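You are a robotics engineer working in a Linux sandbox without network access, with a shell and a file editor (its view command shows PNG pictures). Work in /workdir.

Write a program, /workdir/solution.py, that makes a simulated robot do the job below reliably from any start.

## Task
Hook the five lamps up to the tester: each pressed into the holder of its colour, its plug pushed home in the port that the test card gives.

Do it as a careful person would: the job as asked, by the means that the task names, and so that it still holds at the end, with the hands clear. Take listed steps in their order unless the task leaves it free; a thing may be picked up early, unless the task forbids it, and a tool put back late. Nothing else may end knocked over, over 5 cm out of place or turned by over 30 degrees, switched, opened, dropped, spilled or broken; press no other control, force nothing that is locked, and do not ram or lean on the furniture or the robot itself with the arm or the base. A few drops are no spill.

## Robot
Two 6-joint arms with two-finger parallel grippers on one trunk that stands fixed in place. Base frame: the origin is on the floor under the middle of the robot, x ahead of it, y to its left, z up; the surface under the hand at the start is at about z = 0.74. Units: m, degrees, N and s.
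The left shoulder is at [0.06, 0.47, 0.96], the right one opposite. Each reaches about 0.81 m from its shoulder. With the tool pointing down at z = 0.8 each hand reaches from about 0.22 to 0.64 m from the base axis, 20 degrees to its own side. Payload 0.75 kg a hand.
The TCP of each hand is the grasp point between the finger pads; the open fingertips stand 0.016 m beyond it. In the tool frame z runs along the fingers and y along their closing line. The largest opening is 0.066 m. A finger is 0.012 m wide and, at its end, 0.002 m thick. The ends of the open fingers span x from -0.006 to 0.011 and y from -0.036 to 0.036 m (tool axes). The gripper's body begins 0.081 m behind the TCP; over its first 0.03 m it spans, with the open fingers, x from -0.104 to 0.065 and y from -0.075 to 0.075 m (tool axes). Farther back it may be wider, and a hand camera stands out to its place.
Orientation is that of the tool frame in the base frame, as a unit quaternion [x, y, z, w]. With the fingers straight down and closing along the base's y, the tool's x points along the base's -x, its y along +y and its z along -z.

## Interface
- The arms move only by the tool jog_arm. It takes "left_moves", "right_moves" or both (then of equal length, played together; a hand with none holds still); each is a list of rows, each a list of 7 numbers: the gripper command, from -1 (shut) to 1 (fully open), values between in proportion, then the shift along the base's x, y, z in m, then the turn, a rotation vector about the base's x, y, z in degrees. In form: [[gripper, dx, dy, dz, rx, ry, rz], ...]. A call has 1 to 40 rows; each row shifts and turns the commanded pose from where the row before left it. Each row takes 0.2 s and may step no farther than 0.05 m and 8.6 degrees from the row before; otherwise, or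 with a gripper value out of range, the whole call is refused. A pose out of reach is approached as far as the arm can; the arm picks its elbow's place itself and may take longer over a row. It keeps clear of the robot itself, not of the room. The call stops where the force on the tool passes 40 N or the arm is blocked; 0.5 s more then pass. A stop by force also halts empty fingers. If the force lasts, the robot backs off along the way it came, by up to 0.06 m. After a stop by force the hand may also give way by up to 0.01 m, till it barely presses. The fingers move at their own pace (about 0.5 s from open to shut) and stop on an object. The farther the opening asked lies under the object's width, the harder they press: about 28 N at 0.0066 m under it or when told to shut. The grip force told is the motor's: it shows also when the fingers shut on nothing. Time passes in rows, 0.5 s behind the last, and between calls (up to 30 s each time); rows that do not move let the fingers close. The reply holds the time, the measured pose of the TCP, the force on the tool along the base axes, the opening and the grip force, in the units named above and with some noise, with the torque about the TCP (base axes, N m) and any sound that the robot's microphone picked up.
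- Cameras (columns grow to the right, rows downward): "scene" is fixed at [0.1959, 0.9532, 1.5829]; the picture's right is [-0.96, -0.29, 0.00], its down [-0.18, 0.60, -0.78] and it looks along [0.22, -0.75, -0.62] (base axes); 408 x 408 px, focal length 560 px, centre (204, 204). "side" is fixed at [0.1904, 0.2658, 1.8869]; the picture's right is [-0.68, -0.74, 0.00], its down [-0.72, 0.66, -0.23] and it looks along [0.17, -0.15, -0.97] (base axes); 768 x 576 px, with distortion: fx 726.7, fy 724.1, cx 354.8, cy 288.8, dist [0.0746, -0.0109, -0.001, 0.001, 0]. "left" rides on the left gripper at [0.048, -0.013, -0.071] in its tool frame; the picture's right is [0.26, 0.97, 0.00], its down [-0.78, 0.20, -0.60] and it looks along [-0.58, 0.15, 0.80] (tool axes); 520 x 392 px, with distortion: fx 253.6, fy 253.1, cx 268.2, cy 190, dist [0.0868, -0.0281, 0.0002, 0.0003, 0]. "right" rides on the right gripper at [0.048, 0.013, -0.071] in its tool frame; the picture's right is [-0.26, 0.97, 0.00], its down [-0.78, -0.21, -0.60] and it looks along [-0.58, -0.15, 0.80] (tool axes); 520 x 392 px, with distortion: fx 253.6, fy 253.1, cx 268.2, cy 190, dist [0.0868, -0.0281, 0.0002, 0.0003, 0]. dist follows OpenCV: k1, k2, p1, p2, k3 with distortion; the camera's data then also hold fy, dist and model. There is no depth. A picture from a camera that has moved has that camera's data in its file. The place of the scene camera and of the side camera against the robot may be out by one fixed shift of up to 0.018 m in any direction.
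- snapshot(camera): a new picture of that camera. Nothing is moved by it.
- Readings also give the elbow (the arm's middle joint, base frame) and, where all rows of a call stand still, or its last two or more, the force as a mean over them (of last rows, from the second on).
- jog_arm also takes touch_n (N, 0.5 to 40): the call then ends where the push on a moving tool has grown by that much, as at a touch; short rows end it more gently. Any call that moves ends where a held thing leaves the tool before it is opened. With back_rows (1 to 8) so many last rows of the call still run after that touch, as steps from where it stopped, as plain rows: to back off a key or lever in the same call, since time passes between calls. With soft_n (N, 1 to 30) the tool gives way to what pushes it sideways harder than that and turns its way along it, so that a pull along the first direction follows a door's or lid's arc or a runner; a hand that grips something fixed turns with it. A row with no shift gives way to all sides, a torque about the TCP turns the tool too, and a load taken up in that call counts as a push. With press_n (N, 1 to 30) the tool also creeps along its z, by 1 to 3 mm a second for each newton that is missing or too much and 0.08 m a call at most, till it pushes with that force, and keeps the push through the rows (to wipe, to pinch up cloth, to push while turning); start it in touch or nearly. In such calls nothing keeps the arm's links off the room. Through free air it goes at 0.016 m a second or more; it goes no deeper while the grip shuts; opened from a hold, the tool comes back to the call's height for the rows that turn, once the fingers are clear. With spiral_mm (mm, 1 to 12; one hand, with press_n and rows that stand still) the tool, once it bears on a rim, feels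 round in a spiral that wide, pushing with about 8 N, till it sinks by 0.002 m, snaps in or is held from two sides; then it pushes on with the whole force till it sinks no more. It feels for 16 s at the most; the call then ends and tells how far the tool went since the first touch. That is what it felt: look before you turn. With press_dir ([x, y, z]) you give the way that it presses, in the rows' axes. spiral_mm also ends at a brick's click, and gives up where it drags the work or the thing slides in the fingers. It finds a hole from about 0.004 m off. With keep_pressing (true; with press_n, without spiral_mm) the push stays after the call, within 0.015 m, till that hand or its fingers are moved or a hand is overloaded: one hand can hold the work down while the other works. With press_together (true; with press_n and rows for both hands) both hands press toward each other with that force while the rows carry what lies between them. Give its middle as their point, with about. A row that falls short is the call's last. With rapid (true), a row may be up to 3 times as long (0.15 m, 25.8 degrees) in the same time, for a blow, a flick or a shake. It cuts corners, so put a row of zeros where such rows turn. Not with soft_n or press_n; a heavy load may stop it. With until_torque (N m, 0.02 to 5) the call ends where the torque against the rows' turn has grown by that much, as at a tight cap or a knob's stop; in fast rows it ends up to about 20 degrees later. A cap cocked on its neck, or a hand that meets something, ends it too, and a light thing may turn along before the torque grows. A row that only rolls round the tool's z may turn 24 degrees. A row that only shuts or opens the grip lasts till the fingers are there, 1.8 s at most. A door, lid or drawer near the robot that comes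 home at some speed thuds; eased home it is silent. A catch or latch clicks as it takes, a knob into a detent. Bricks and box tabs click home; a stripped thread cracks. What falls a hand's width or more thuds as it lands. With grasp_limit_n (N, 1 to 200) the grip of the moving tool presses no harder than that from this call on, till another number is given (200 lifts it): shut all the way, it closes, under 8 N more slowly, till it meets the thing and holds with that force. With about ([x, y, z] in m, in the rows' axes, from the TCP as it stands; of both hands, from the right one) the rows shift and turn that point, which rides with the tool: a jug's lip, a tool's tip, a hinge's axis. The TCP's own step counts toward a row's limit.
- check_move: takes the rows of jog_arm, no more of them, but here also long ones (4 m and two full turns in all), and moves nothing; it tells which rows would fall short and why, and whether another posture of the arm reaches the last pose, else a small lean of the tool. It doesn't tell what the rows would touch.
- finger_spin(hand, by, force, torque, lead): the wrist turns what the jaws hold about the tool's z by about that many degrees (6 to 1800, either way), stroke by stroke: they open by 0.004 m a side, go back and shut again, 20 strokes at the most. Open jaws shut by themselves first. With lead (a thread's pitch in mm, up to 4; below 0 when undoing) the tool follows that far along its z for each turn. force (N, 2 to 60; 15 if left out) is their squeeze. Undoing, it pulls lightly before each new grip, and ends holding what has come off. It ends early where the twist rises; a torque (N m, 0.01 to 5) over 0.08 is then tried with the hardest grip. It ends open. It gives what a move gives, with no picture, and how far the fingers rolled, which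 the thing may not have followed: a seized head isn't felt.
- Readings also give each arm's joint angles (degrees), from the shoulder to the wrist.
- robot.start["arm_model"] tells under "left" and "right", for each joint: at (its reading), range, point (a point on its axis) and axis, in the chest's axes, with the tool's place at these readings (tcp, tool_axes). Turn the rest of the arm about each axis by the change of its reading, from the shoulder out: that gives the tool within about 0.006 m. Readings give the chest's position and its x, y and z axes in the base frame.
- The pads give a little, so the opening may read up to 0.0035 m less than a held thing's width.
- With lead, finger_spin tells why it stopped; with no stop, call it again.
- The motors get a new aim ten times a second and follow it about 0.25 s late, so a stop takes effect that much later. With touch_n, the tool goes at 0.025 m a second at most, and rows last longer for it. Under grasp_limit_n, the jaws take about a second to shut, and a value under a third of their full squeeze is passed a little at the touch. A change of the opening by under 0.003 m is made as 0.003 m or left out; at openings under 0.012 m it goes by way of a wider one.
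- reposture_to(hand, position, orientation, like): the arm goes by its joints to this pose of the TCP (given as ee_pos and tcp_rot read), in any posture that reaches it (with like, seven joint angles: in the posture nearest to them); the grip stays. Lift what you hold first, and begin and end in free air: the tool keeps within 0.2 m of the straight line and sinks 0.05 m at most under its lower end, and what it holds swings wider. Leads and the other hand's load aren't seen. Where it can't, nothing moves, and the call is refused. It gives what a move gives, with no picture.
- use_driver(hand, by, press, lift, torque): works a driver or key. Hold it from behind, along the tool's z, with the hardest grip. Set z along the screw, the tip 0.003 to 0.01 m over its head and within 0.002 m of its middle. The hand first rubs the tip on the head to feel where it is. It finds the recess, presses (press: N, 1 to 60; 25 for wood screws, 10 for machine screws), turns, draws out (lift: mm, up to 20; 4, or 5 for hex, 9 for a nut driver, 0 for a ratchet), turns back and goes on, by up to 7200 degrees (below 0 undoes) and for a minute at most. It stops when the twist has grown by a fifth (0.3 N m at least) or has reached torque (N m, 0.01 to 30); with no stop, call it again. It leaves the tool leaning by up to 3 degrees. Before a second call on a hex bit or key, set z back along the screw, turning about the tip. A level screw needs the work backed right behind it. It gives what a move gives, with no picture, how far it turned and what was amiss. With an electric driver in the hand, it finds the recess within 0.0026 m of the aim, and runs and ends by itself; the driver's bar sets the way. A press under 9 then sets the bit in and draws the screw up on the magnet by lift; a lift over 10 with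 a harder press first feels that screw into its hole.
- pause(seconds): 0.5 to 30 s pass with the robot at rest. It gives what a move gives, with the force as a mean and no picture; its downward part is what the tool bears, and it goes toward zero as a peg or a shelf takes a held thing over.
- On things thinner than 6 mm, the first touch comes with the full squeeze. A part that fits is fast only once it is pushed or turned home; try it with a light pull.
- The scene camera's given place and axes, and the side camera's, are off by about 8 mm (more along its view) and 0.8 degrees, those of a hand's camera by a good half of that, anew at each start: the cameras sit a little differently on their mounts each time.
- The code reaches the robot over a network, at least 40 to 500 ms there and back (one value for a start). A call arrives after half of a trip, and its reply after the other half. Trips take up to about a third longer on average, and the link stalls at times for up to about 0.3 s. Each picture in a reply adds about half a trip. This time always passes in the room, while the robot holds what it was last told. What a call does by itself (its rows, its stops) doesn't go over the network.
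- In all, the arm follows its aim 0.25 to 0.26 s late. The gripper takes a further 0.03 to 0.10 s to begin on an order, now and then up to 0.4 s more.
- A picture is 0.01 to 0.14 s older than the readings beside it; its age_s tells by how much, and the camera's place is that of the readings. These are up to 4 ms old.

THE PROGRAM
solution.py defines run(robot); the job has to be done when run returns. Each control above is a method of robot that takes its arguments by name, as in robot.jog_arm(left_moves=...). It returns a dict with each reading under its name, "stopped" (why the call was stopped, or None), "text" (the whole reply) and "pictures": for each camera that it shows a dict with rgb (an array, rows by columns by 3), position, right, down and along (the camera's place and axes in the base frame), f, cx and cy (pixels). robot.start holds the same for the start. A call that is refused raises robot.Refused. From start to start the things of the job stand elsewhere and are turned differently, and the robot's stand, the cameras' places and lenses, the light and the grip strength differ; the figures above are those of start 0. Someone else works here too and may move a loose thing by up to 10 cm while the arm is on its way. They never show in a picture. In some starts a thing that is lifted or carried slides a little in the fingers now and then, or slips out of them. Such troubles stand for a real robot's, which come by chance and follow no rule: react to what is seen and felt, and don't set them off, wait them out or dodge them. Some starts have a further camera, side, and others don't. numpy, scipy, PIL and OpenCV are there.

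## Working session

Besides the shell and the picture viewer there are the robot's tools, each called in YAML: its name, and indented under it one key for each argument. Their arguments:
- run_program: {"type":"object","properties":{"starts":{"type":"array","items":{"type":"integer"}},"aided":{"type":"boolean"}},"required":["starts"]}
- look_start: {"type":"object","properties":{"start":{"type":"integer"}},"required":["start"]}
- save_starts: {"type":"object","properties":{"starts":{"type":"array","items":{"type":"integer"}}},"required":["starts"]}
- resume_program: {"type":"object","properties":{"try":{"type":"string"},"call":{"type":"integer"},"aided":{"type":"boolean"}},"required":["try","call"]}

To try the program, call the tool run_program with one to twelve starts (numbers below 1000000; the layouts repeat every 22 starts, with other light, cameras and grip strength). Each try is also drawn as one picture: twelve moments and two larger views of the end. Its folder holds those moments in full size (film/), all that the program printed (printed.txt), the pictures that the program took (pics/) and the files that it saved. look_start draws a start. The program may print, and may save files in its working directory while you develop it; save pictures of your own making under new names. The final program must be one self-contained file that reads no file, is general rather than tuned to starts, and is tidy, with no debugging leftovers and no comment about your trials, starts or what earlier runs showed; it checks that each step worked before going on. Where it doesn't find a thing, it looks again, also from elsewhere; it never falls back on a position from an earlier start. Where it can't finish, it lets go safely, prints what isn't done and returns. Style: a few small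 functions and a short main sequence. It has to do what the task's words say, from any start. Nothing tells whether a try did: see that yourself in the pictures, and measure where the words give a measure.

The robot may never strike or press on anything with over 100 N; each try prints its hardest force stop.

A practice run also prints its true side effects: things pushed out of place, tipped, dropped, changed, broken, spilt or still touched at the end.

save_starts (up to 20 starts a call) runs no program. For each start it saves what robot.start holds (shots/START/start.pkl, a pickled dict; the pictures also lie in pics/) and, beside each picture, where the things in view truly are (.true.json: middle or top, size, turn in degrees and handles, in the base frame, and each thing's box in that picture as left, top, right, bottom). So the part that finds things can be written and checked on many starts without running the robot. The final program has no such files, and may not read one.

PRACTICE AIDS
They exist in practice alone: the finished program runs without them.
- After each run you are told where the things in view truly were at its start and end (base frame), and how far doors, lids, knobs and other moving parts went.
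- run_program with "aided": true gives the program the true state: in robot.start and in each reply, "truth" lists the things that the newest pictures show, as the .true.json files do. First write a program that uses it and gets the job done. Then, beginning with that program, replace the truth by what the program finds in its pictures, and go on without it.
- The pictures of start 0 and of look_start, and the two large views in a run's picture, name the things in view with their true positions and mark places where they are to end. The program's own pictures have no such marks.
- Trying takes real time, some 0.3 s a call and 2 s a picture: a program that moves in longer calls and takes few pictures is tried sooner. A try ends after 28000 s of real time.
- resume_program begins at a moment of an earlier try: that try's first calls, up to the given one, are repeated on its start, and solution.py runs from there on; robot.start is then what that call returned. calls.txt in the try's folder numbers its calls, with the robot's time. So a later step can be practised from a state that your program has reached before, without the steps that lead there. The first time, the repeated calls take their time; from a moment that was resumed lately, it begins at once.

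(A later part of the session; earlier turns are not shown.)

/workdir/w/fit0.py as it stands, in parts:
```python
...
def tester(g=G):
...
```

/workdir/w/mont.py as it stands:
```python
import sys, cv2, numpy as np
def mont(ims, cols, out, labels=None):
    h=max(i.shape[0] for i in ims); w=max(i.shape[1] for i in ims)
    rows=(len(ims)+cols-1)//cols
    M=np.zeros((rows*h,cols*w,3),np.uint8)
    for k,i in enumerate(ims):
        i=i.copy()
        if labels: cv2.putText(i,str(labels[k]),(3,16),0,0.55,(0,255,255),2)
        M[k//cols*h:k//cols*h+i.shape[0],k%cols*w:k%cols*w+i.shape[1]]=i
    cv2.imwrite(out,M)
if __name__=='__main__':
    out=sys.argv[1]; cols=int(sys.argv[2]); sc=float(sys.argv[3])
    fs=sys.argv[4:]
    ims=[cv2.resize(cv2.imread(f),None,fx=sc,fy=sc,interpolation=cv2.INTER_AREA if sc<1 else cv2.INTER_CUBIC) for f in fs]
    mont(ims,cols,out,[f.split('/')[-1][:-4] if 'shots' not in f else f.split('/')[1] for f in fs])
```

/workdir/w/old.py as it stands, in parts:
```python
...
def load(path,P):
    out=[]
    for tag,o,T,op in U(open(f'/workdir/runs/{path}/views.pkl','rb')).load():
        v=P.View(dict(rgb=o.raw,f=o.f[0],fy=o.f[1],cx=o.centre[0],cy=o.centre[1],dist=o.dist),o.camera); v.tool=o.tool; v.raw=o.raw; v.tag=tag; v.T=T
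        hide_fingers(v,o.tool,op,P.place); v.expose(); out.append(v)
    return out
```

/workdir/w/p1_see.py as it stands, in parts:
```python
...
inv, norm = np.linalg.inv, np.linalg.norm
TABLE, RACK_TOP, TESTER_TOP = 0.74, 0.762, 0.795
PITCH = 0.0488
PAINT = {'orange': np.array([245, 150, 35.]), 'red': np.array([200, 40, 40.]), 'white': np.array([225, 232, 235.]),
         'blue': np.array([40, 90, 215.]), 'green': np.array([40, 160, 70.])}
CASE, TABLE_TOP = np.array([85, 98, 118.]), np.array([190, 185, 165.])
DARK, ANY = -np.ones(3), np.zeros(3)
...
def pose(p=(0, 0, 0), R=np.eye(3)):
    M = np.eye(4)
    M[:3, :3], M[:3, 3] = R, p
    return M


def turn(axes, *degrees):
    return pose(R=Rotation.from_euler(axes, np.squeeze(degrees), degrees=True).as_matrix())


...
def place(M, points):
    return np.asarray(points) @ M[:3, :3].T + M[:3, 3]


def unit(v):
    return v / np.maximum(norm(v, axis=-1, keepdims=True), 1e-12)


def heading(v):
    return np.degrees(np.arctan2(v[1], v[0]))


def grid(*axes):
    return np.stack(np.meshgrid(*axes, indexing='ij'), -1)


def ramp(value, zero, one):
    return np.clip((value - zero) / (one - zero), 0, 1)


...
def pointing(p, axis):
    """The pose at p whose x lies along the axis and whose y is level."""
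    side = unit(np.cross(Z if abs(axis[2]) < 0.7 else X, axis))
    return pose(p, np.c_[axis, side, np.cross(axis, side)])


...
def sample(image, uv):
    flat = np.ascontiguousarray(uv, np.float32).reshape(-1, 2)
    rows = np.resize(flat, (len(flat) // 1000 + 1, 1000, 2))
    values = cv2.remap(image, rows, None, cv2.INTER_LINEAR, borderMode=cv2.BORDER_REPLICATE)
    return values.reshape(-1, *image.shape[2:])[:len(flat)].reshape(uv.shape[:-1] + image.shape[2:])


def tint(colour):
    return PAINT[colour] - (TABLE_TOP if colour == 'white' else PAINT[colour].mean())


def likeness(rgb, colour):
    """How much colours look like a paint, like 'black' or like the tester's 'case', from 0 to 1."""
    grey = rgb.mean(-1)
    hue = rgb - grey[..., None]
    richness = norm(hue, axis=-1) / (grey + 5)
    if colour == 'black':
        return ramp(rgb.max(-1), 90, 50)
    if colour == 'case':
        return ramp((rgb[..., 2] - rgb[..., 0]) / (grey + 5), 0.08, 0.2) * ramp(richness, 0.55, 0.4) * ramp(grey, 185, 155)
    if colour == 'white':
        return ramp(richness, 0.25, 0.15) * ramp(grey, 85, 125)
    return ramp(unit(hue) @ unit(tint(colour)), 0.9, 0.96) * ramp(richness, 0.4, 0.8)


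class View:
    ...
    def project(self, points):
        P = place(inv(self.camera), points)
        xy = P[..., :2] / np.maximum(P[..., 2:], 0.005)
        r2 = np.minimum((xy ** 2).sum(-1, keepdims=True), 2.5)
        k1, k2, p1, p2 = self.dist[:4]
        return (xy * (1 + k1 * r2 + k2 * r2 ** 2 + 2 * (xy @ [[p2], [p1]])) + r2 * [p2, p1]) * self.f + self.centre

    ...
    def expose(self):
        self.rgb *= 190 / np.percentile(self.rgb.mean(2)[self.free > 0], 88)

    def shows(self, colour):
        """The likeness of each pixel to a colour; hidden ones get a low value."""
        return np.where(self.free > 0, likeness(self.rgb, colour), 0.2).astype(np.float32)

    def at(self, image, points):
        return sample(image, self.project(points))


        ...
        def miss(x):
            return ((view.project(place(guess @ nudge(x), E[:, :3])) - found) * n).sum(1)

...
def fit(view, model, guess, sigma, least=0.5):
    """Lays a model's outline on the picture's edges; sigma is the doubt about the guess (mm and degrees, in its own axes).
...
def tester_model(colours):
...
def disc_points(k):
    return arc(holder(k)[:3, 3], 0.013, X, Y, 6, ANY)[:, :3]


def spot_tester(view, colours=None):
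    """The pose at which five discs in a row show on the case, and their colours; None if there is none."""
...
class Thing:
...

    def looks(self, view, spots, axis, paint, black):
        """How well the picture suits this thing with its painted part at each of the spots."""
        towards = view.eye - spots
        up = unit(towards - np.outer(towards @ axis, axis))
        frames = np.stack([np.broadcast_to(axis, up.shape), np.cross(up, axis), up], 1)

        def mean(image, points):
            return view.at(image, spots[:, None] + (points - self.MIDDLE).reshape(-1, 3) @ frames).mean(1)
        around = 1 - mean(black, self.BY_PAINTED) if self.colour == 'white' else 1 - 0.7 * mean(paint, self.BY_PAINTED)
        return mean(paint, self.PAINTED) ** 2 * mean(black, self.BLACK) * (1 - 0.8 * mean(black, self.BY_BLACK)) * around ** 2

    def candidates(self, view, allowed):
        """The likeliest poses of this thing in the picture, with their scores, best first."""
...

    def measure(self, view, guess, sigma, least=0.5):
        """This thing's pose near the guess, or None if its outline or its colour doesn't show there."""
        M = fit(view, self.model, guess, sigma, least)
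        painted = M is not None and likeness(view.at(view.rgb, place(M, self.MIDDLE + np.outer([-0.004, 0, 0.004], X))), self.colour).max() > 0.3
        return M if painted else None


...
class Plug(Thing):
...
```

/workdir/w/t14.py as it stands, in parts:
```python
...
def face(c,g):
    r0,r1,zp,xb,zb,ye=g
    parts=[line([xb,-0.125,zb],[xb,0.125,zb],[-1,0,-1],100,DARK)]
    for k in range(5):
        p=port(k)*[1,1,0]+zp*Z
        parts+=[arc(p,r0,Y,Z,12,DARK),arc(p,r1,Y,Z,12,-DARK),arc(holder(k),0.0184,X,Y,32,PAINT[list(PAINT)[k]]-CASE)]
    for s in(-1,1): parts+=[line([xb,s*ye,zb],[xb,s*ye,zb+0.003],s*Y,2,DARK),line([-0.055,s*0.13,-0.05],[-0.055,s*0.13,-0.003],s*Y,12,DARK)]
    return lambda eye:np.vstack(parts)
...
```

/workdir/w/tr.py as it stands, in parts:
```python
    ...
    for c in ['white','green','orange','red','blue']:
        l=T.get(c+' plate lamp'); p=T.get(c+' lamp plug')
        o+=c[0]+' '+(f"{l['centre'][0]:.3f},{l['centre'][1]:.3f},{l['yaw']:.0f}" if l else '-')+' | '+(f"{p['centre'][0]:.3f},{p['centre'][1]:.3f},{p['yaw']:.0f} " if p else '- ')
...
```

View /workdir/w/m2.png

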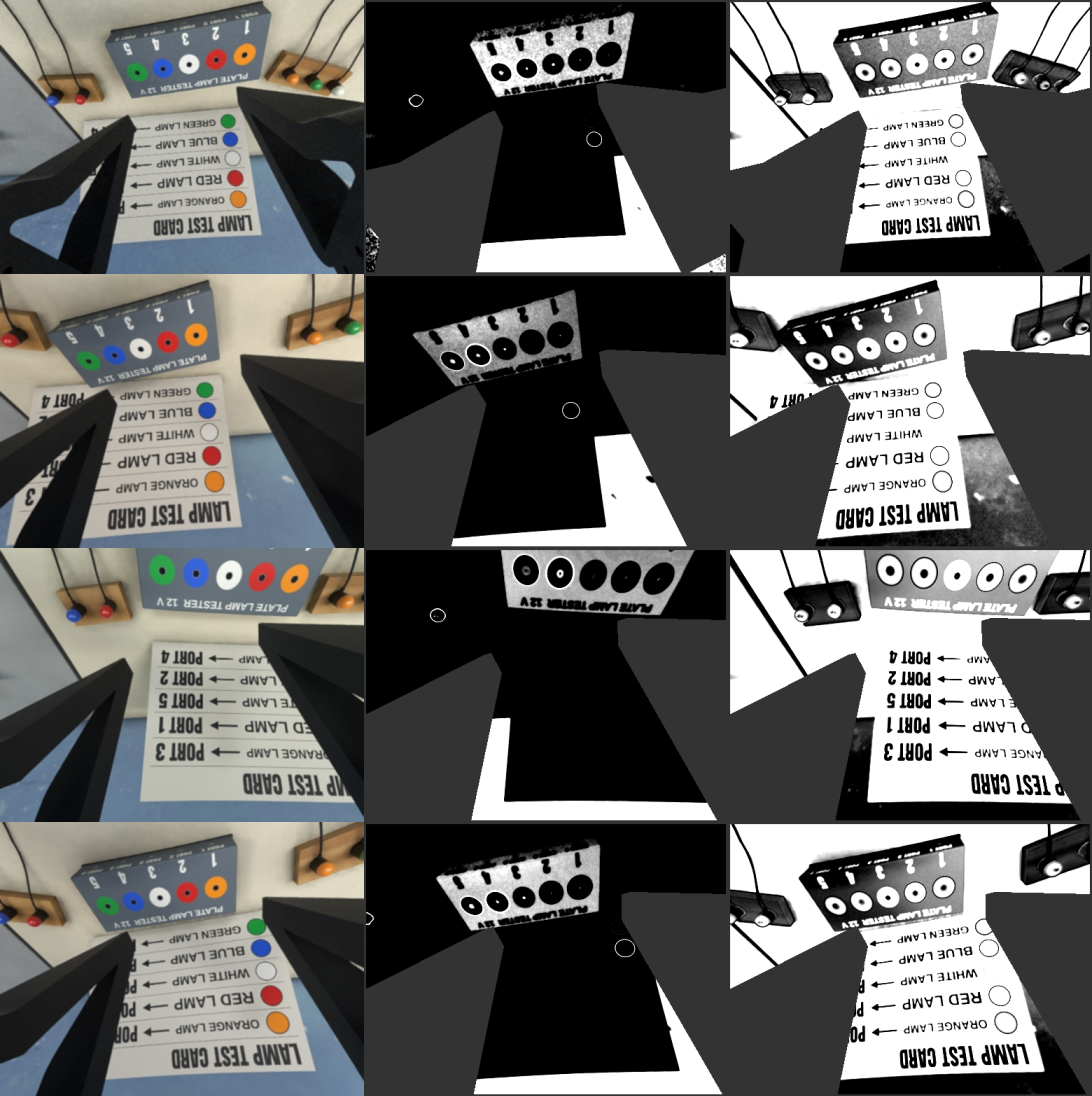

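```bash
cd /workdir/w; python3 - <<'E'
import re
s=open('p1_see.py').read()
s=s.replace("ramp((rgb[..., 2] - rgb[..., 0]) / (grey + 5), 0.08, 0.2)","ramp((rgb[..., 2] - rgb[..., 0]) / (grey + 5), -0.03, 0.07)")
open('p1_see.py','w').write(s)
E
cat > t18.py <<'E'
import p1_see as P, old, time, os
from p1_see import *
from mont import mont
np.set_printoptions(precision=0,suppress=True,linewidth=200)
C=['orange','red','white','blue','green']
for s in (0,1,3,4,5,10,12,14,17,20):
  for i,v in enumerate(old.load(f'014_start{s}',P)):
    M,c=spot_tester(v,C)
    if M is None: continue
    F=fit(v,tester_model(c),M,[6,6,8,2,2,3])
    if F is None: print(s,i,'nofit'); continue
    between=grid([-0.017, 0.017], PITCH * np.arange(-2.5, 3), [0]).reshape(-1, 3)
    if i in(0,5): print(s,i,'case',np.median(v.at(v.rgb,place(F,between)),0),[np.median(v.at(v.rgb,place(F,disc_points(k))),0).round().astype(int).tolist() for k in range(5)], spot_tester(v)[1]==C)
E
python3 t18.py
```

```text
0 0 case [ 96. 105. 114.] [[243, 146, 38], [204, 48, 45], [108, 108, 103], [46, 91, 211], [40, 159, 70]] False
0 5 case [ 90.  99. 108.] [[224, 131, 27], [191, 35, 32], [233, 232, 226], [39, 87, 206], [34, 155, 66]] True
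1 0 case [ 95. 104. 116.] [[246, 148, 37], [206, 45, 42], [237, 239, 234], [42, 89, 209], [34, 144, 63]] True
1 5 case [79. 88. 97.] [[197, 116, 22], [166, 30, 28], [198, 201, 195], [34, 75, 178], [67, 85, 120]] False
3 0 case [ 91. 103. 114.] [[45, 46, 38], [124, 43, 41], [229, 235, 231], [42, 89, 210], [38, 160, 70]] False
3 5 case [80. 90. 96.] [[222, 128, 21], [189, 32, 29], [208, 206, 199], [32, 71, 170], [27, 113, 53]] False
4 0 case [ 90.  97. 105.] [[243, 145, 34], [206, 42, 38], [223, 220, 212], [38, 79, 184], [34, 135, 58]] True
5 0 case [102. 113. 121.] [[241, 150, 48], [209, 56, 53], [243, 247, 239], [55, 100, 219], [47, 161, 74]] False
10 0 case [ 78.  90. 104.] [[214, 139, 37], [175, 40, 39], [193, 203, 207], [37, 77, 186], [33, 133, 63]] True
12 0 case [ 86.  98. 106.] [[219, 132, 32], [183, 37, 35], [217, 221, 216], [34, 51, 94], [28, 28, 27]] False
14 0 case [ 94. 107. 119.] [[232, 146, 40], [196, 46, 45], [226, 233, 232], [47, 93, 215], [41, 162, 76]] True
14 5 case [ 87.  96. 108.] [[217, 132, 31], [190, 38, 36], [214, 216, 215], [36, 78, 190], [33, 129, 61]] True
17 0 case [ 95. 104. 116.] [[226, 137, 41], [195, 47, 46], [229, 229, 227], [47, 92, 211], [40, 158, 72]] True
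17 5 case [ 84.  94. 106.] [[218, 134, 35], [188, 40, 38], [207, 211, 211], [34, 75, 183], [29, 127, 57]] False
20 0 case [ 89.  98. 108.] [[239, 145, 35], [202, 42, 39], [219, 220, 216], [39, 79, 186], [34, 136, 60]] True
```

```bash
cd /workdir/w; cat > t18.py <<'E'
import p1_see as P, old, time, os
from p1_see import *
from mont import mont
np.set_printoptions(precision=0,suppress=True,linewidth=200)
for f in ['014_start%d'%s for s in (0,1,4,10,20)]+['007_start19','008_start19','011_start19']:
    o=[]
    for v in old.load(f,P):
        g=v.raw.astype(float).mean(2)[v.free>0]
        pts=grid(np.arange(.2,.6,.01),np.arange(-.4,.4,.01),[.74]).reshape(-1,3); pts=pts[v.at(v.free,pts)>.9]
        t=v.at(v.raw.astype(np.float32),pts).mean(1) if len(pts) else np.zeros(1)
        o.append(f'{np.percentile(g,88):.0f}/{np.percentile(t,75):.0f}')
    print(f,' '.join(o))
E
python3 t18.py
```

```text
014_start0 180/165 177/154 162/159 186/181 188/161 186/139 187/181
014_start1 171/158 179/124 177/162 201/195 209/184 193/188 193/170
014_start4 178/164 158/151 161/140 167/162 215/191 188/185 185/171
014_start10 227/211 187/150 193/166 197/188 245/215 216/210 237/219
014_start20 193/169 201/182 191/170 212/206 195/174 200/198 205/190
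007_start19 193/143 169/165 197/111 187/104 213/117 197/109 210/109 226/138
008_start19 182/156 198/187 184/185 188/191 179/183 176/169 210/203 188/188 176/177 179/156 176/171 195/180 183/186 184/177 163/157 152/156 170/159 154/154 150/166 161/136
011_start19 185/187 180/187 184/185 173/167 162/160 158/155 149/142
```

```bash
cd /workdir/w; python3 - <<'E'
s=open('p1_see.py').read()
s=s.replace("ramp(grey, 85, 125)","ramp(grey, 110, 150)")
s=s.replace("self.rgb *= 190 / np.percentile(self.rgb.mean(2)[self.free > 0], 88)","self.rgb *= np.clip(190 / np.percentile(self.rgb.mean(2)[self.free > 0], 88), 0.6, 1.6)")
s=s.replace("ramp(richness, 0.55, 0.4) * ramp(grey, 185, 155)","ramp(richness, 0.55, 0.4) * ramp(grey, 160, 135) * ramp(grey, 40, 60)")
open('p1_see.py','w').write(s)
E
cat > t17.py <<'E'
import p1_see as P, old, time, os
from p1_see import *
from mont import mont
np.set_printoptions(precision=3,suppress=True,linewidth=200)
ims=[]
for s in (0,1,3,4,5,10,12,14,17,20):
    V=old.load(f'014_start{s}',P); o=[]
    for i,v in enumerate(V):
        t=time.time(); M,c=spot_tester(v); 
        if i in (0,5): ims.append(np.clip(v.rgb[...,::-1],0,255).astype(np.uint8)); cv2.putText(ims[-1],f'{s} {i} {M is not None}',(10,380),0,1.2,(0,255,255),3)
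        if M is None: o.append('-'); continue
        F=fit(v,tester_model(c),M,[6,6,8,2,2,3]); o.append(''.join(x[0] for x in c)+(' nofit' if F is None else f' {F[0,3]:.3f},{F[1,3]:.3f},{F[2,3]:.3f},{heading(F[:3,0]):.0f}'))
    print(s,o,round(time.time()-t,2))
mont([cv2.resize(i,None,fx=.5,fy=.5,interpolation=cv2.INTER_AREA) for i in ims],5,'m2.png')
E
python3 t17.py
```

```text
0 ['orwbg 0.519,0.059,0.791,1', 'orwbg 0.530,0.046,0.790,-1', '-', 'orwbg 0.527,0.057,0.790,-0', '-', 'orwbg 0.530,0.040,0.796,1', '-'] 0.81
1 ['orwbg 0.485,-0.067,0.787,3', 'orwbg 0.492,-0.076,0.787,2', '-', '-', '-', '-', 'orwbg 0.509,-0.070,0.795,2'] 1.05
3 ['-', 'orwbg 0.521,0.006,0.797,-18', '-', 'orwbg 0.528,0.001,0.795,-18', '-', '-', '-'] 0.78
4 ['orwbg 0.495,-0.149,0.793,8', '-', '-', '-', '-', '-', 'orwbg 0.462,-0.168,0.785,3'] 0.99
5 ['-', '-', '-', 'orwbg 0.441,-0.016,0.796,-9', '-', '-', 'orwbg 0.438,-0.017,0.792,-7'] 1.09
10 ['orwbg 0.471,-0.157,0.781,-9', '-', '-', '-', '-', '-', '-'] 0.8
12 ['-', 'orwbg 0.576,-0.165,0.796,10', '-', '-', '-', '-', '-'] 0.88
14 ['orwbg 0.505,0.055,0.789,-10', 'orwbg 0.511,0.060,0.793,-10', '-', 'orwbg 0.514,0.050,0.788,-10', '-', '-', '-'] 0.81
17 ['orwbg 0.479,0.043,0.786,9', '-', '-', 'orwbg 0.483,0.048,0.785,9', '-', '-', '-'] 1.02
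20 ['orwbg 0.504,-0.131,0.793,6', '-', '-', '-', '-', '-', 'orwbg 0.490,-0.153,0.788,1'] 1.06
```

View /workdir/w/m2.png

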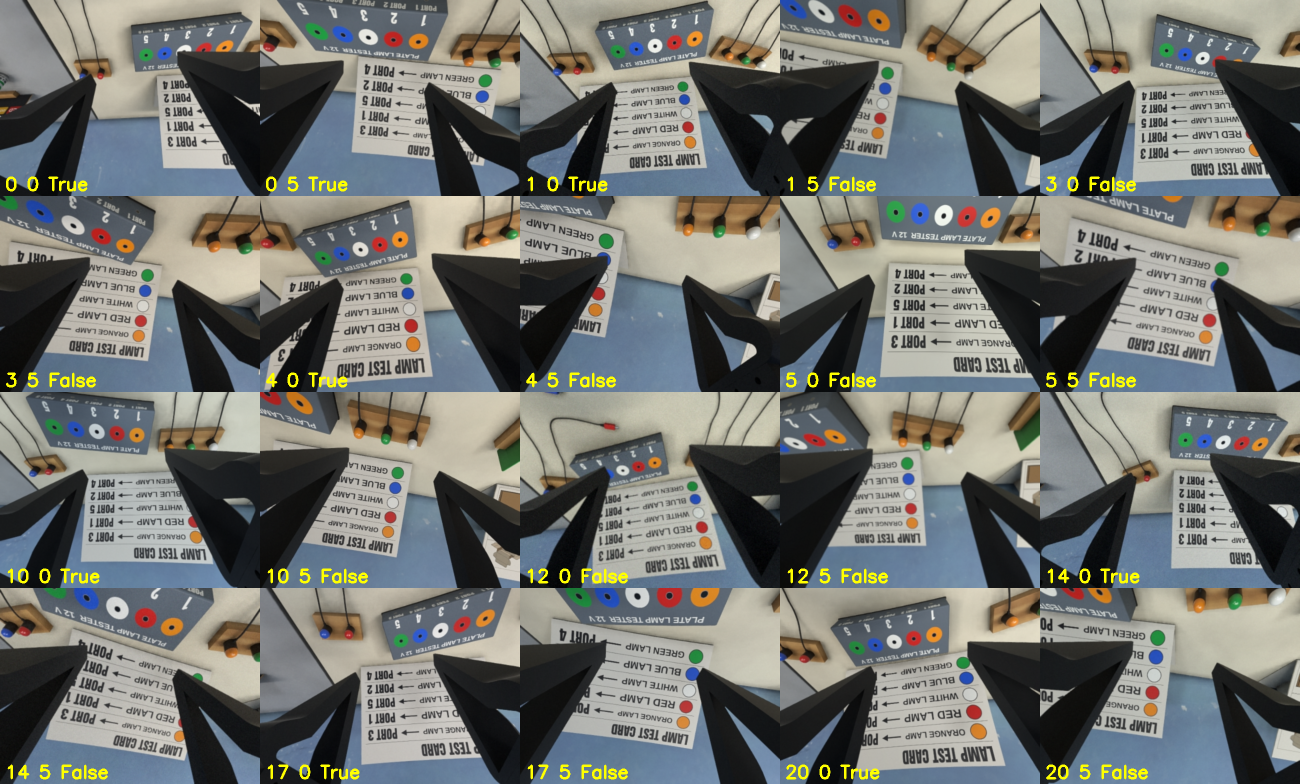

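```bash
cd /workdir/w; sed -i 's/return arc(holder(k)\[:3, 3\], 0.013, X, Y, 6, ANY)/return arc(holder(k)[:3, 3], 0.011, X, Y, 6, ANY)/' p1_see.py
cat > t19.py <<'E'
import p1_see as P, old, time, os, sys
from p1_see import *
from mont import mont
np.set_printoptions(precision=3,suppress=True,linewidth=200)
ims=[]; good=[];bad=[];miss=[]
t0=time.time();n=0
for s in (0,1,3,4,5,10,12,14,17,20):
    V=old.load(f'014_start{s}',P); T={}
    for v in V: T.update(v.T)
    for i,v in enumerate(V):
        for K,nm in ((Lamp,' plate lamp'),(Plug,' lamp plug')):
            for c in PAINT:
                th=K(c); n+=1
                if c+nm not in T: continue
                tp=np.array(T[c+nm]['centre'])+(0 if K is Plug else np.array([0,0,0.017]))
                cs=th.candidates(v,lambda p,l:np.ones(len(p),bool))
                vis=v.at(v.free,tp+grid([-.02,.02],[-.02,.02],[0]).reshape(-1,3)).min()>.9
                hit=False
                for sc,M in cs:
                    p=place(M,th.MIDDLE); 
                    uv=v.project(p); d=norm(uv-v.project(tp))*norm(tp-v.eye)/253
                    (good if d<0.03 else bad).append((round(sc,2),s,i,th.name,p.round(3).tolist(),uv,v,round(heading(M[:3,0])),norm(p-tp)))
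                    hit|=d<.03
                if vis and not hit: miss.append((0,s,i,th.name,tp.round(3).tolist(),v.project(tp),v,0,0))
print((time.time()-t0)/n,len(good),len(bad),len(miss))
def crops(L,out):
    ims=[]
    for sc,s,i,nm,p,uv,v,h,e in L[:60]:
        im=cv2.getRectSubPix(np.clip(v.rgb[...,::-1],0,255).astype(np.uint8),(70,70),tuple(map(float,uv))); im=cv2.resize(im,None,fx=1.8,fy=1.8)
        cv2.putText(im,f'{nm[:2]}{nm[-4]} {sc:.2f}',(2,12),0,.45,(0,0,255),1);cv2.putText(im,f'{s}/{i} {p[2]*1000:.0f} {h}',(2,120),0,.45,(0,0,255),1); ims.append(im)
    mont(ims,10,out)
bad.sort(key=lambda b:-b[0]); crops(bad[:40],'m1.png'); crops(miss,'m2.png')
import collections
best={}
for g in good:
    k=g[1:4]
    if k not in best or best[k][0]<g[0]: best[k]=g
for nm in sorted({k[2] for k in best}): print(nm,np.percentile([g[0] for k,g in best.items() if k[2]==nm],[0,10,50,90]),'err',np.percentile([g[-1] for k,g in best.items() if k[2]==nm],[50,90,100]))
a=cv2.imread('m1.png');b=cv2.imread('m2.png');cv2.imwrite('m2.png',np.vstack([a,np.full((10,a.shape[1],3),255,np.uint8),b]))
E
python3 t19.py
```

```text
0.37133287566048756 498 1664 18
blue lamp [0.28  0.524 0.87  0.957] err [0.011 0.029 0.051]
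blue plug [0.66  0.668 0.71  0.948] err [0.011 0.018 0.02 ]
green lamp [0.28  0.298 0.42  0.664] err [0.023 0.061 0.071]
green plug [0.27  0.279 0.355 0.466] err [0.015 0.02  0.02 ]
orange lamp [0.38  0.551 0.82  0.939] err [0.017 0.047 0.066]
orange plug [0.41  0.452 0.65  0.844] err [0.014 0.024 0.033]
red lamp [0.59  0.74  0.9   0.984] err [0.014 0.034 0.059]
red plug [0.49 0.52 0.74 0.85] err [0.012 0.018 0.02 ]
white lamp [0.4  0.56 0.96 1.  ] err [0.017 0.05  0.086]
white plug [0.73  0.734 0.75  0.87 ] err [0.012 0.02  0.022]
```

View /workdir/w/m2.png

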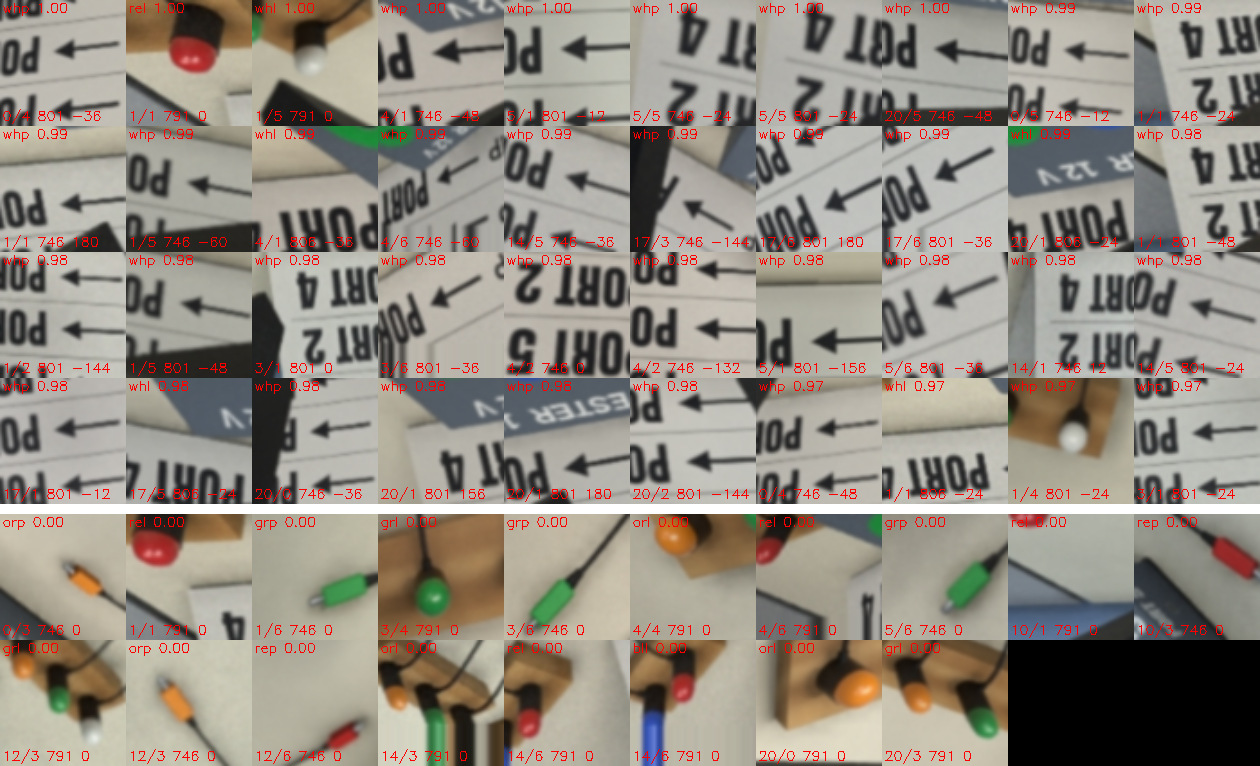

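```bash
cd /workdir/w; cat > t20.py <<'E'
import p1_see as P, old, time, os, sys
from p1_see import *
from mont import mont
np.set_printoptions(precision=0,suppress=True,linewidth=200)
ims=[]
for s in (0,1,3,4,5,10,12,14,17,20):
    V=old.load(f'014_start{s}',P); T={}
    for v in V: T.update(v.T)
    for nm in ('white lamp plug','green lamp plug','white plate lamp'):
      k=0
      for i,v in list(enumerate(V))[::-1]:
        tp=np.array(T[nm]['centre'])
        if v.at(v.free,tp+grid([-.02,.02],[-.02,.02],[0]).reshape(-1,3)).min()>.9 and k<1:
            k+=1
            im=cv2.getRectSubPix(np.clip(v.rgb[...,::-1],0,255).astype(np.uint8),(90,90),tuple(map(float,v.project(tp)))); ims.append((nm,cv2.resize(im,None,fx=1.5,fy=1.5,interpolation=cv2.INTER_CUBIC)))
      if not k: ims.append((nm,np.zeros((135,135,3),np.uint8)))
ims.sort(key=lambda a:a[0]); mont([i for _,i in ims],10,'m2.png')
E
python3 t20.py
```

```text
(no output)
```

View /workdir/w/m2.png

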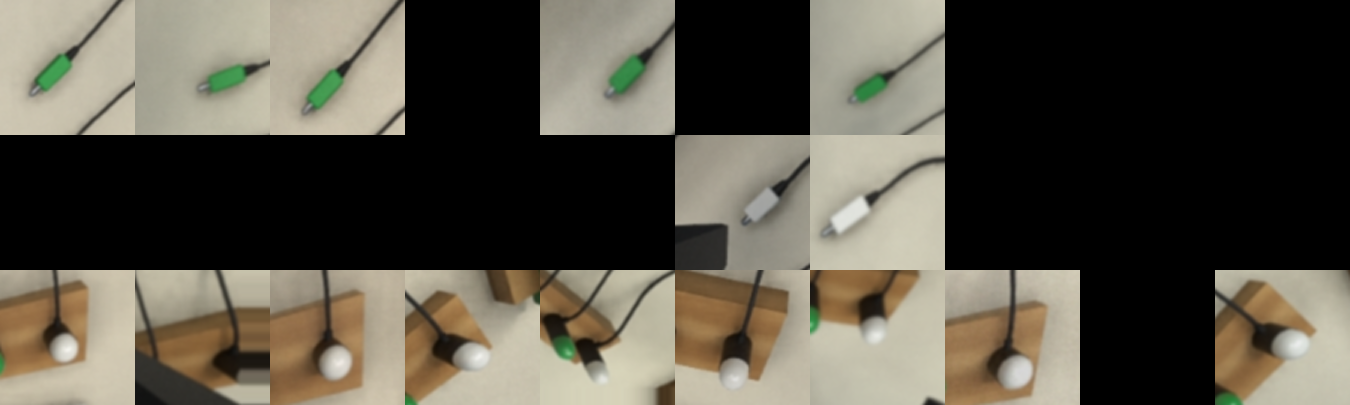

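```bash
cd /workdir/w; python3 - <<'E'
s=open('p1_see.py').read()
s=s.replace("""    return ramp(unit(hue) @ unit(tint(colour)), 0.9, 0.96) * ramp(richness, 0.4, 0.8)
""","""    return ramp(unit(hue) @ unit(tint(colour)), 0.9, 0.96) * ramp(richness - PALEST[colour], 0, 0.2)
""")
s=s.replace("""CASE, TABLE_TOP =""","""PALEST = {'orange': 0.58, 'red': 0.4, 'blue': 0.48, 'green': 0.3}
CASE, TABLE_TOP =""")
s=s.replace("""    if colour == 'black':
        return ramp(rgb.max(-1), 90, 50)
""","")
s=s.replace("like a paint, like 'black' or like","like a paint or like")
a=s.index("    def looks(self"); b=s.index("    def measure(self")
s=s[:a]+'''    def looks(self, view, spots, axis, paint):
        """How well the picture suits this thing with its painted part at each of the spots."""
        towards = view.eye - spots
        up = unit(towards - np.outer(towards @ axis, axis))
        frames = np.stack([np.broadcast_to(axis, up.shape), np.cross(up, axis), up], 1)

        def values(image, points):
            return view.at(image, spots[:, None] + (points - self.MIDDLE).reshape(-1, 3) @ frames)
        painted, beside = values(view.rgb, self.PAINTED).mean(1, keepdims=True), values(view.rgb, self.BY_PAINTED)
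        distinct = ramp(norm(beside - painted, axis=2), 10, 30) * ramp(beside.max(2), 40, 70)
        dark = ramp(values(view.rgb, self.BLACK).mean((1, 2)) / (values(view.rgb, self.BY_BLACK).mean((1, 2)) + 1), 0.85, 0.3)
        alike = values(paint, self.PAINTED).mean(1) - 0.8 * (self.colour != 'white') * values(paint, self.BY_PAINTED).mean(1)
        return np.maximum(alike, 0) ** 2 * distinct.mean(1) ** 2 * dark * values(view.free, self.BLACK).min(1)

    def candidates(self, view, allowed):
        """The likeliest poses of this thing in the picture, with their scores, best first."""
        paint, grey, found = view.shows(self.colour), view.rgb.mean(2), []
        black = ((grey < 0.6 * cv2.blur(grey, (31, 31))) * view.free).astype(np.float32)
        for level, axes in self.RESTS:
            spots = grid(np.arange(0.15, 0.75, 0.002), np.arange(-0.58, 0.58, 0.002), [level])[:, :, 0]
            by_black = cv2.dilate(view.at(black, spots), np.ones((23, 23))) > 0.5
            spots = spots[by_black & (view.at(cv2.blur(paint, (3, 3)), spots) > 0.7)]
            spots = spots[allowed(spots, level)]
            if len(spots):
                scores = np.array([self.looks(view, spots, axis, paint) for axis in axes])
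                for _ in range(3):
                    a, i = np.unravel_index(scores.argmax(), scores.shape)
                    found.append((scores[a, i], pointing(spots[i], axes[a]) @ pose(-self.MIDDLE)))
                    scores[:, norm(spots - spots[i], axis=1) < 0.02] = 0
        return sorted((item for item in found if item[0] > 0.2), key=lambda item: -item[0])

'''+s[b:]
open('p1_see.py','w').write(s)
s=open('t19.py').read()
s=s.replace("cs=th.candidates(v,lambda p,l:np.ones(len(p),bool))","cs=th.candidates(v,lambda p,l:np.full(len(p),l<.795 and (K is Plug or l>.78)))")
s=s.replace("""                    p=place(M,th.MIDDLE); ""","""                    F=th.measure(v,M,[3,3,3,5,5,8] if K is Plug else [4,4,4,1,4,4])
                    if F is None: continue
                    M=F;p=place(M,th.MIDDLE); """)
s=s.replace("d<0.03","d<0.045").replace("d<.03","d<.045")
open('t19.py','w').write(s)
E
python3 t19.py
```

```text
0.41206868273871283 188 108 10
blue lamp [0.39  0.492 0.91  1.   ] err [0.01  0.025 0.03 ]
blue plug [0.69 0.75 0.85 1.  ] err [0.014 0.018 0.02 ]
green lamp [0.31  0.527 0.955 1.   ] err [0.015 0.025 0.038]
green plug [0.78  0.801 0.885 0.993] err [0.015 0.019 0.02 ]
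orange lamp [0.2   0.514 0.985 1.   ] err [0.015 0.026 0.032]
orange plug [0.36  0.538 0.82  0.964] err [0.016 0.024 0.032]
red lamp [0.38  0.801 0.955 1.   ] err [0.014 0.026 0.028]
red plug [0.7   0.763 0.94  1.   ] err [0.014 0.026 0.048]
white lamp [0.42 0.46 0.93 1.  ] err [0.015 0.03  0.04 ]
white plug [0.97  0.973 0.985 0.997] err [0.017 0.019 0.02 ]
```

View /workdir/w/m2.png

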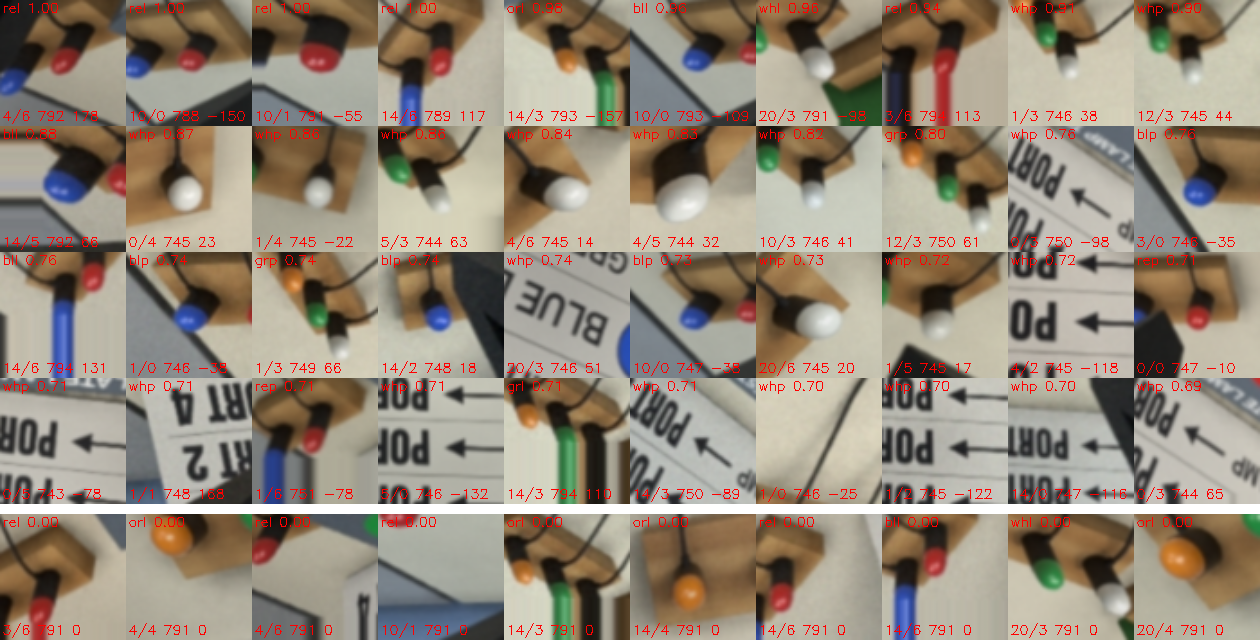

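```bash
cd /workdir/w
cat > p2_card.py <<'E'


# ---------------------------------------------------------------- the card

DIGITS = """
..####  .####.  .####.  ...##.  ######
######  ##..##  ##..##  ..###.  ##....
######  ##..##  ##..##  ..###.  ##....
...###  ....##  ....##  .####.  #####.
...###  ...###  ..###.  .#.##.  ##..##
...###  ..###.  ....##  ##.##.  ....##
...###  .###..  ##..##  ######  ##..##
...###  ###...  ##..##  ######  ##..##
...###  ######  .####.  ...##.  .####.
"""


def card_face(view, tester, yaw):
    """The picture as if taken square on to a card that leans behind the tester, a pixel to the millimetre, and where it is not hidden."""
    M = pose([tester[0, 3] + 0.135, tester[1, 3], TABLE]) @ turn('ZY', yaw, 30)
    uv = view.project(place(M, grid([0], np.arange(0.4, -0.4, -0.001), np.arange(0.4, -0.08, -0.001))[0].swapaxes(0, 1)))
    return sample(view.rgb, uv), sample(view.free, uv) > 0.9


def blobs(mask):
    _, labels, stats, middles = cv2.connectedComponentsWithStats(mask.astype(np.uint8))
    return [(*stats[i], middles[i], labels[y:y + h, x:x + w] == i) for i, (x, y, w, h, area) in enumerate(stats) if i and area > 40]


def column_error(points, rows):
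    """How far points are from standing in these rows of an evenly spaced column, as a share of the spacing."""
    slope, start = np.polyfit(rows, points, 1)
    return norm(points - start - np.outer(rows, slope), axis=1).max() / norm(slope) if 30 < slope[1] < 90 and abs(slope[0]) < 0.6 * slope[1] else 1


def read_dots(face, seen):
    """The colours of the rows from the top down, or None. The white dot is told by the place that the others leave for it."""
    paper, dots = (likeness(face * 1.3, 'white') > 0.5) | ~seen, []
    for colour in PALEST:
        rounds = [(middle, colour) for x, y, w, h, area, middle, _ in blobs((likeness(face, colour) > 0.5) & seen)
                  if 15 < min(w, h) and max(w, h) < 65 and area > 0.65 * w * h and paper[[y, y, y + h - 1, y + h - 1], [x, x + w - 1] * 2].sum() > 2]
        dots += rounds[:1]
    if len(dots) < 4:
        return None
    dots.sort(key=lambda dot: dot[0][1])
    points, colours = np.array([dot[0] for dot in dots]), [dot[1] for dot in dots]
    for white in range(5):
        rows = np.delete(np.arange(5), white)
        x, y = np.polyval(np.polyfit(rows, points, 1), white).round().astype(int)
        patch = np.s_[max(y - 8, 0):y + 9, max(x - 8, 0):x + 9]
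        if column_error(points, rows) < 0.15 and paper[patch].mean() > 0.9:
            return colours[:white] + ['white'] + colours[white:] if seen[patch].any() else None


def read_digits(face, seen):
    """How sure the reading is, and the port numbers from the top down: the last glyph of each row, matched with the digits."""
    grey = face.mean(2)
    ink = (grey < 0.55 * cv2.blur(cv2.dilate(grey, np.ones((31, 31))), (15, 15))) | ~seen
    shapes = np.array([[[c == '#' for c in word] for word in row.split()] for row in DIGITS.strip().split('\n')], np.float32).swapaxes(0, 1)
    shapes = unit((shapes - shapes.mean((1, 2), keepdims=True)).reshape(5, -1))
    glyphs = []
    for x, y, w, h, _, middle, mask in blobs(ink):
        band = ink[y + h // 4:y + h - h // 4]
        if 15 < h < 55 and 0.2 * h < w < 0.9 * h and x > h and band[:, x - h:x].mean() > 0.1 and not band[:, x + w:x + w + h // 3].any():
            small = cv2.resize(mask.astype(np.float32), (6, 9), interpolation=cv2.INTER_AREA).ravel()
            glyphs.append((np.array([x + w, y + h / 2]), shapes @ unit(small - small.mean())))
    best = (0, None)
    for five in itertools.combinations(sorted(sorted(glyphs, key=lambda g: -g[1].max())[:12], key=lambda g: g[0][1]), 5):
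        if column_error(np.array([g[0] for g in five]), np.arange(5)) < 0.2:
            match = np.array([g[1] for g in five])
            rows, digits = linear_sum_assignment(-match)
            best = max(best, (match[rows, digits].min(), list(digits)), key=lambda item: item[0])
    return best
E
cat > build.py <<'E'
import glob,os
os.chdir('/workdir/w')
open('core.py','w').write(''.join(open(f).read() for f in sorted(glob.glob('p[0-9]_*.py'))))
E
python3 build.py
cat > t21.py <<'E'
import core as P, old, time, os, sys
from core import *
from mont import mont
np.set_printoptions(precision=2,suppress=True,linewidth=200)
ims=[]
for s in (0,1,3,4,5,10,12,14,17,20):
    V=old.load(f'014_start{s}',P)
    for v in V:
        T,c=spot_tester(v)
        if T is not None: break
    o=[]
    for i,v in enumerate(V):
        F=[card_face(v,T,yaw) for yaw in (-20,-10,0,10,20)]
        d=[read_dots(*f) for f in F]; g=[read_digits(*f) for f in F]
        ds={''.join(x[0] for x in k) for k in d if k}; b=max(g,key=lambda a:a[0])
        o.append(f"{i}:{','.join(ds)}"+(f" {b[0]:.2f} {''.join(str(k+1) for k in b[1])}" if b[1] else ''))
        if i in(0,1,5) and s in (0,1,3,4,5,10,12): ims.append(cv2.resize(np.clip(F[2][0]*(.3+.7*F[2][1][...,None]),0,255).astype(np.uint8)[...,::-1],None,fx=.4,fy=.4,interpolation=cv2.INTER_AREA))
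    print(s,' | '.join(o))
mont(ims[:20],4,'m2.png')
E
python3 t21.py
```

```text
0 0: 0.64 31524 | 1: 0.72 31524 | 2: | 3: | 4: | 5: 0.69 31524 | 6:
1 0:orwbg | 1:orwbg | 2: 0.60 31524 | 3: | 4: | 5:orwbg | 6:
3 0: 0.62 31524 | 1: | 2: 0.60 31524 | 3: | 4:orwbg | 5:orwbg | 6:
4 0:orwbg | 1:orwbg | 2: | 3: | 4: | 5: | 6:
5 0: 0.68 31524 | 1: 0.70 31524 | 2: | 3: | 4:orwbg | 5: | 6:
10 0: | 1: | 2: 0.62 31524 | 3: | 4:orwbg | 5:orwbg | 6:
12 0:orwbg | 1: | 2: 0.68 31524 | 3: | 4:orwbg | 5:orwbg | 6:
14 0: 0.66 31524 | 1: 0.65 31524 | 2: | 3: | 4:orwbg | 5: | 6:
17 0: 0.67 31524 | 1: 0.62 31524 | 2: | 3: | 4:orwbg | 5:orwbg | 6:
20 0:orwbg | 1: 0.01 32541 | 2: 0.67 31524 | 3: | 4: | 5:orwbg | 6:
```

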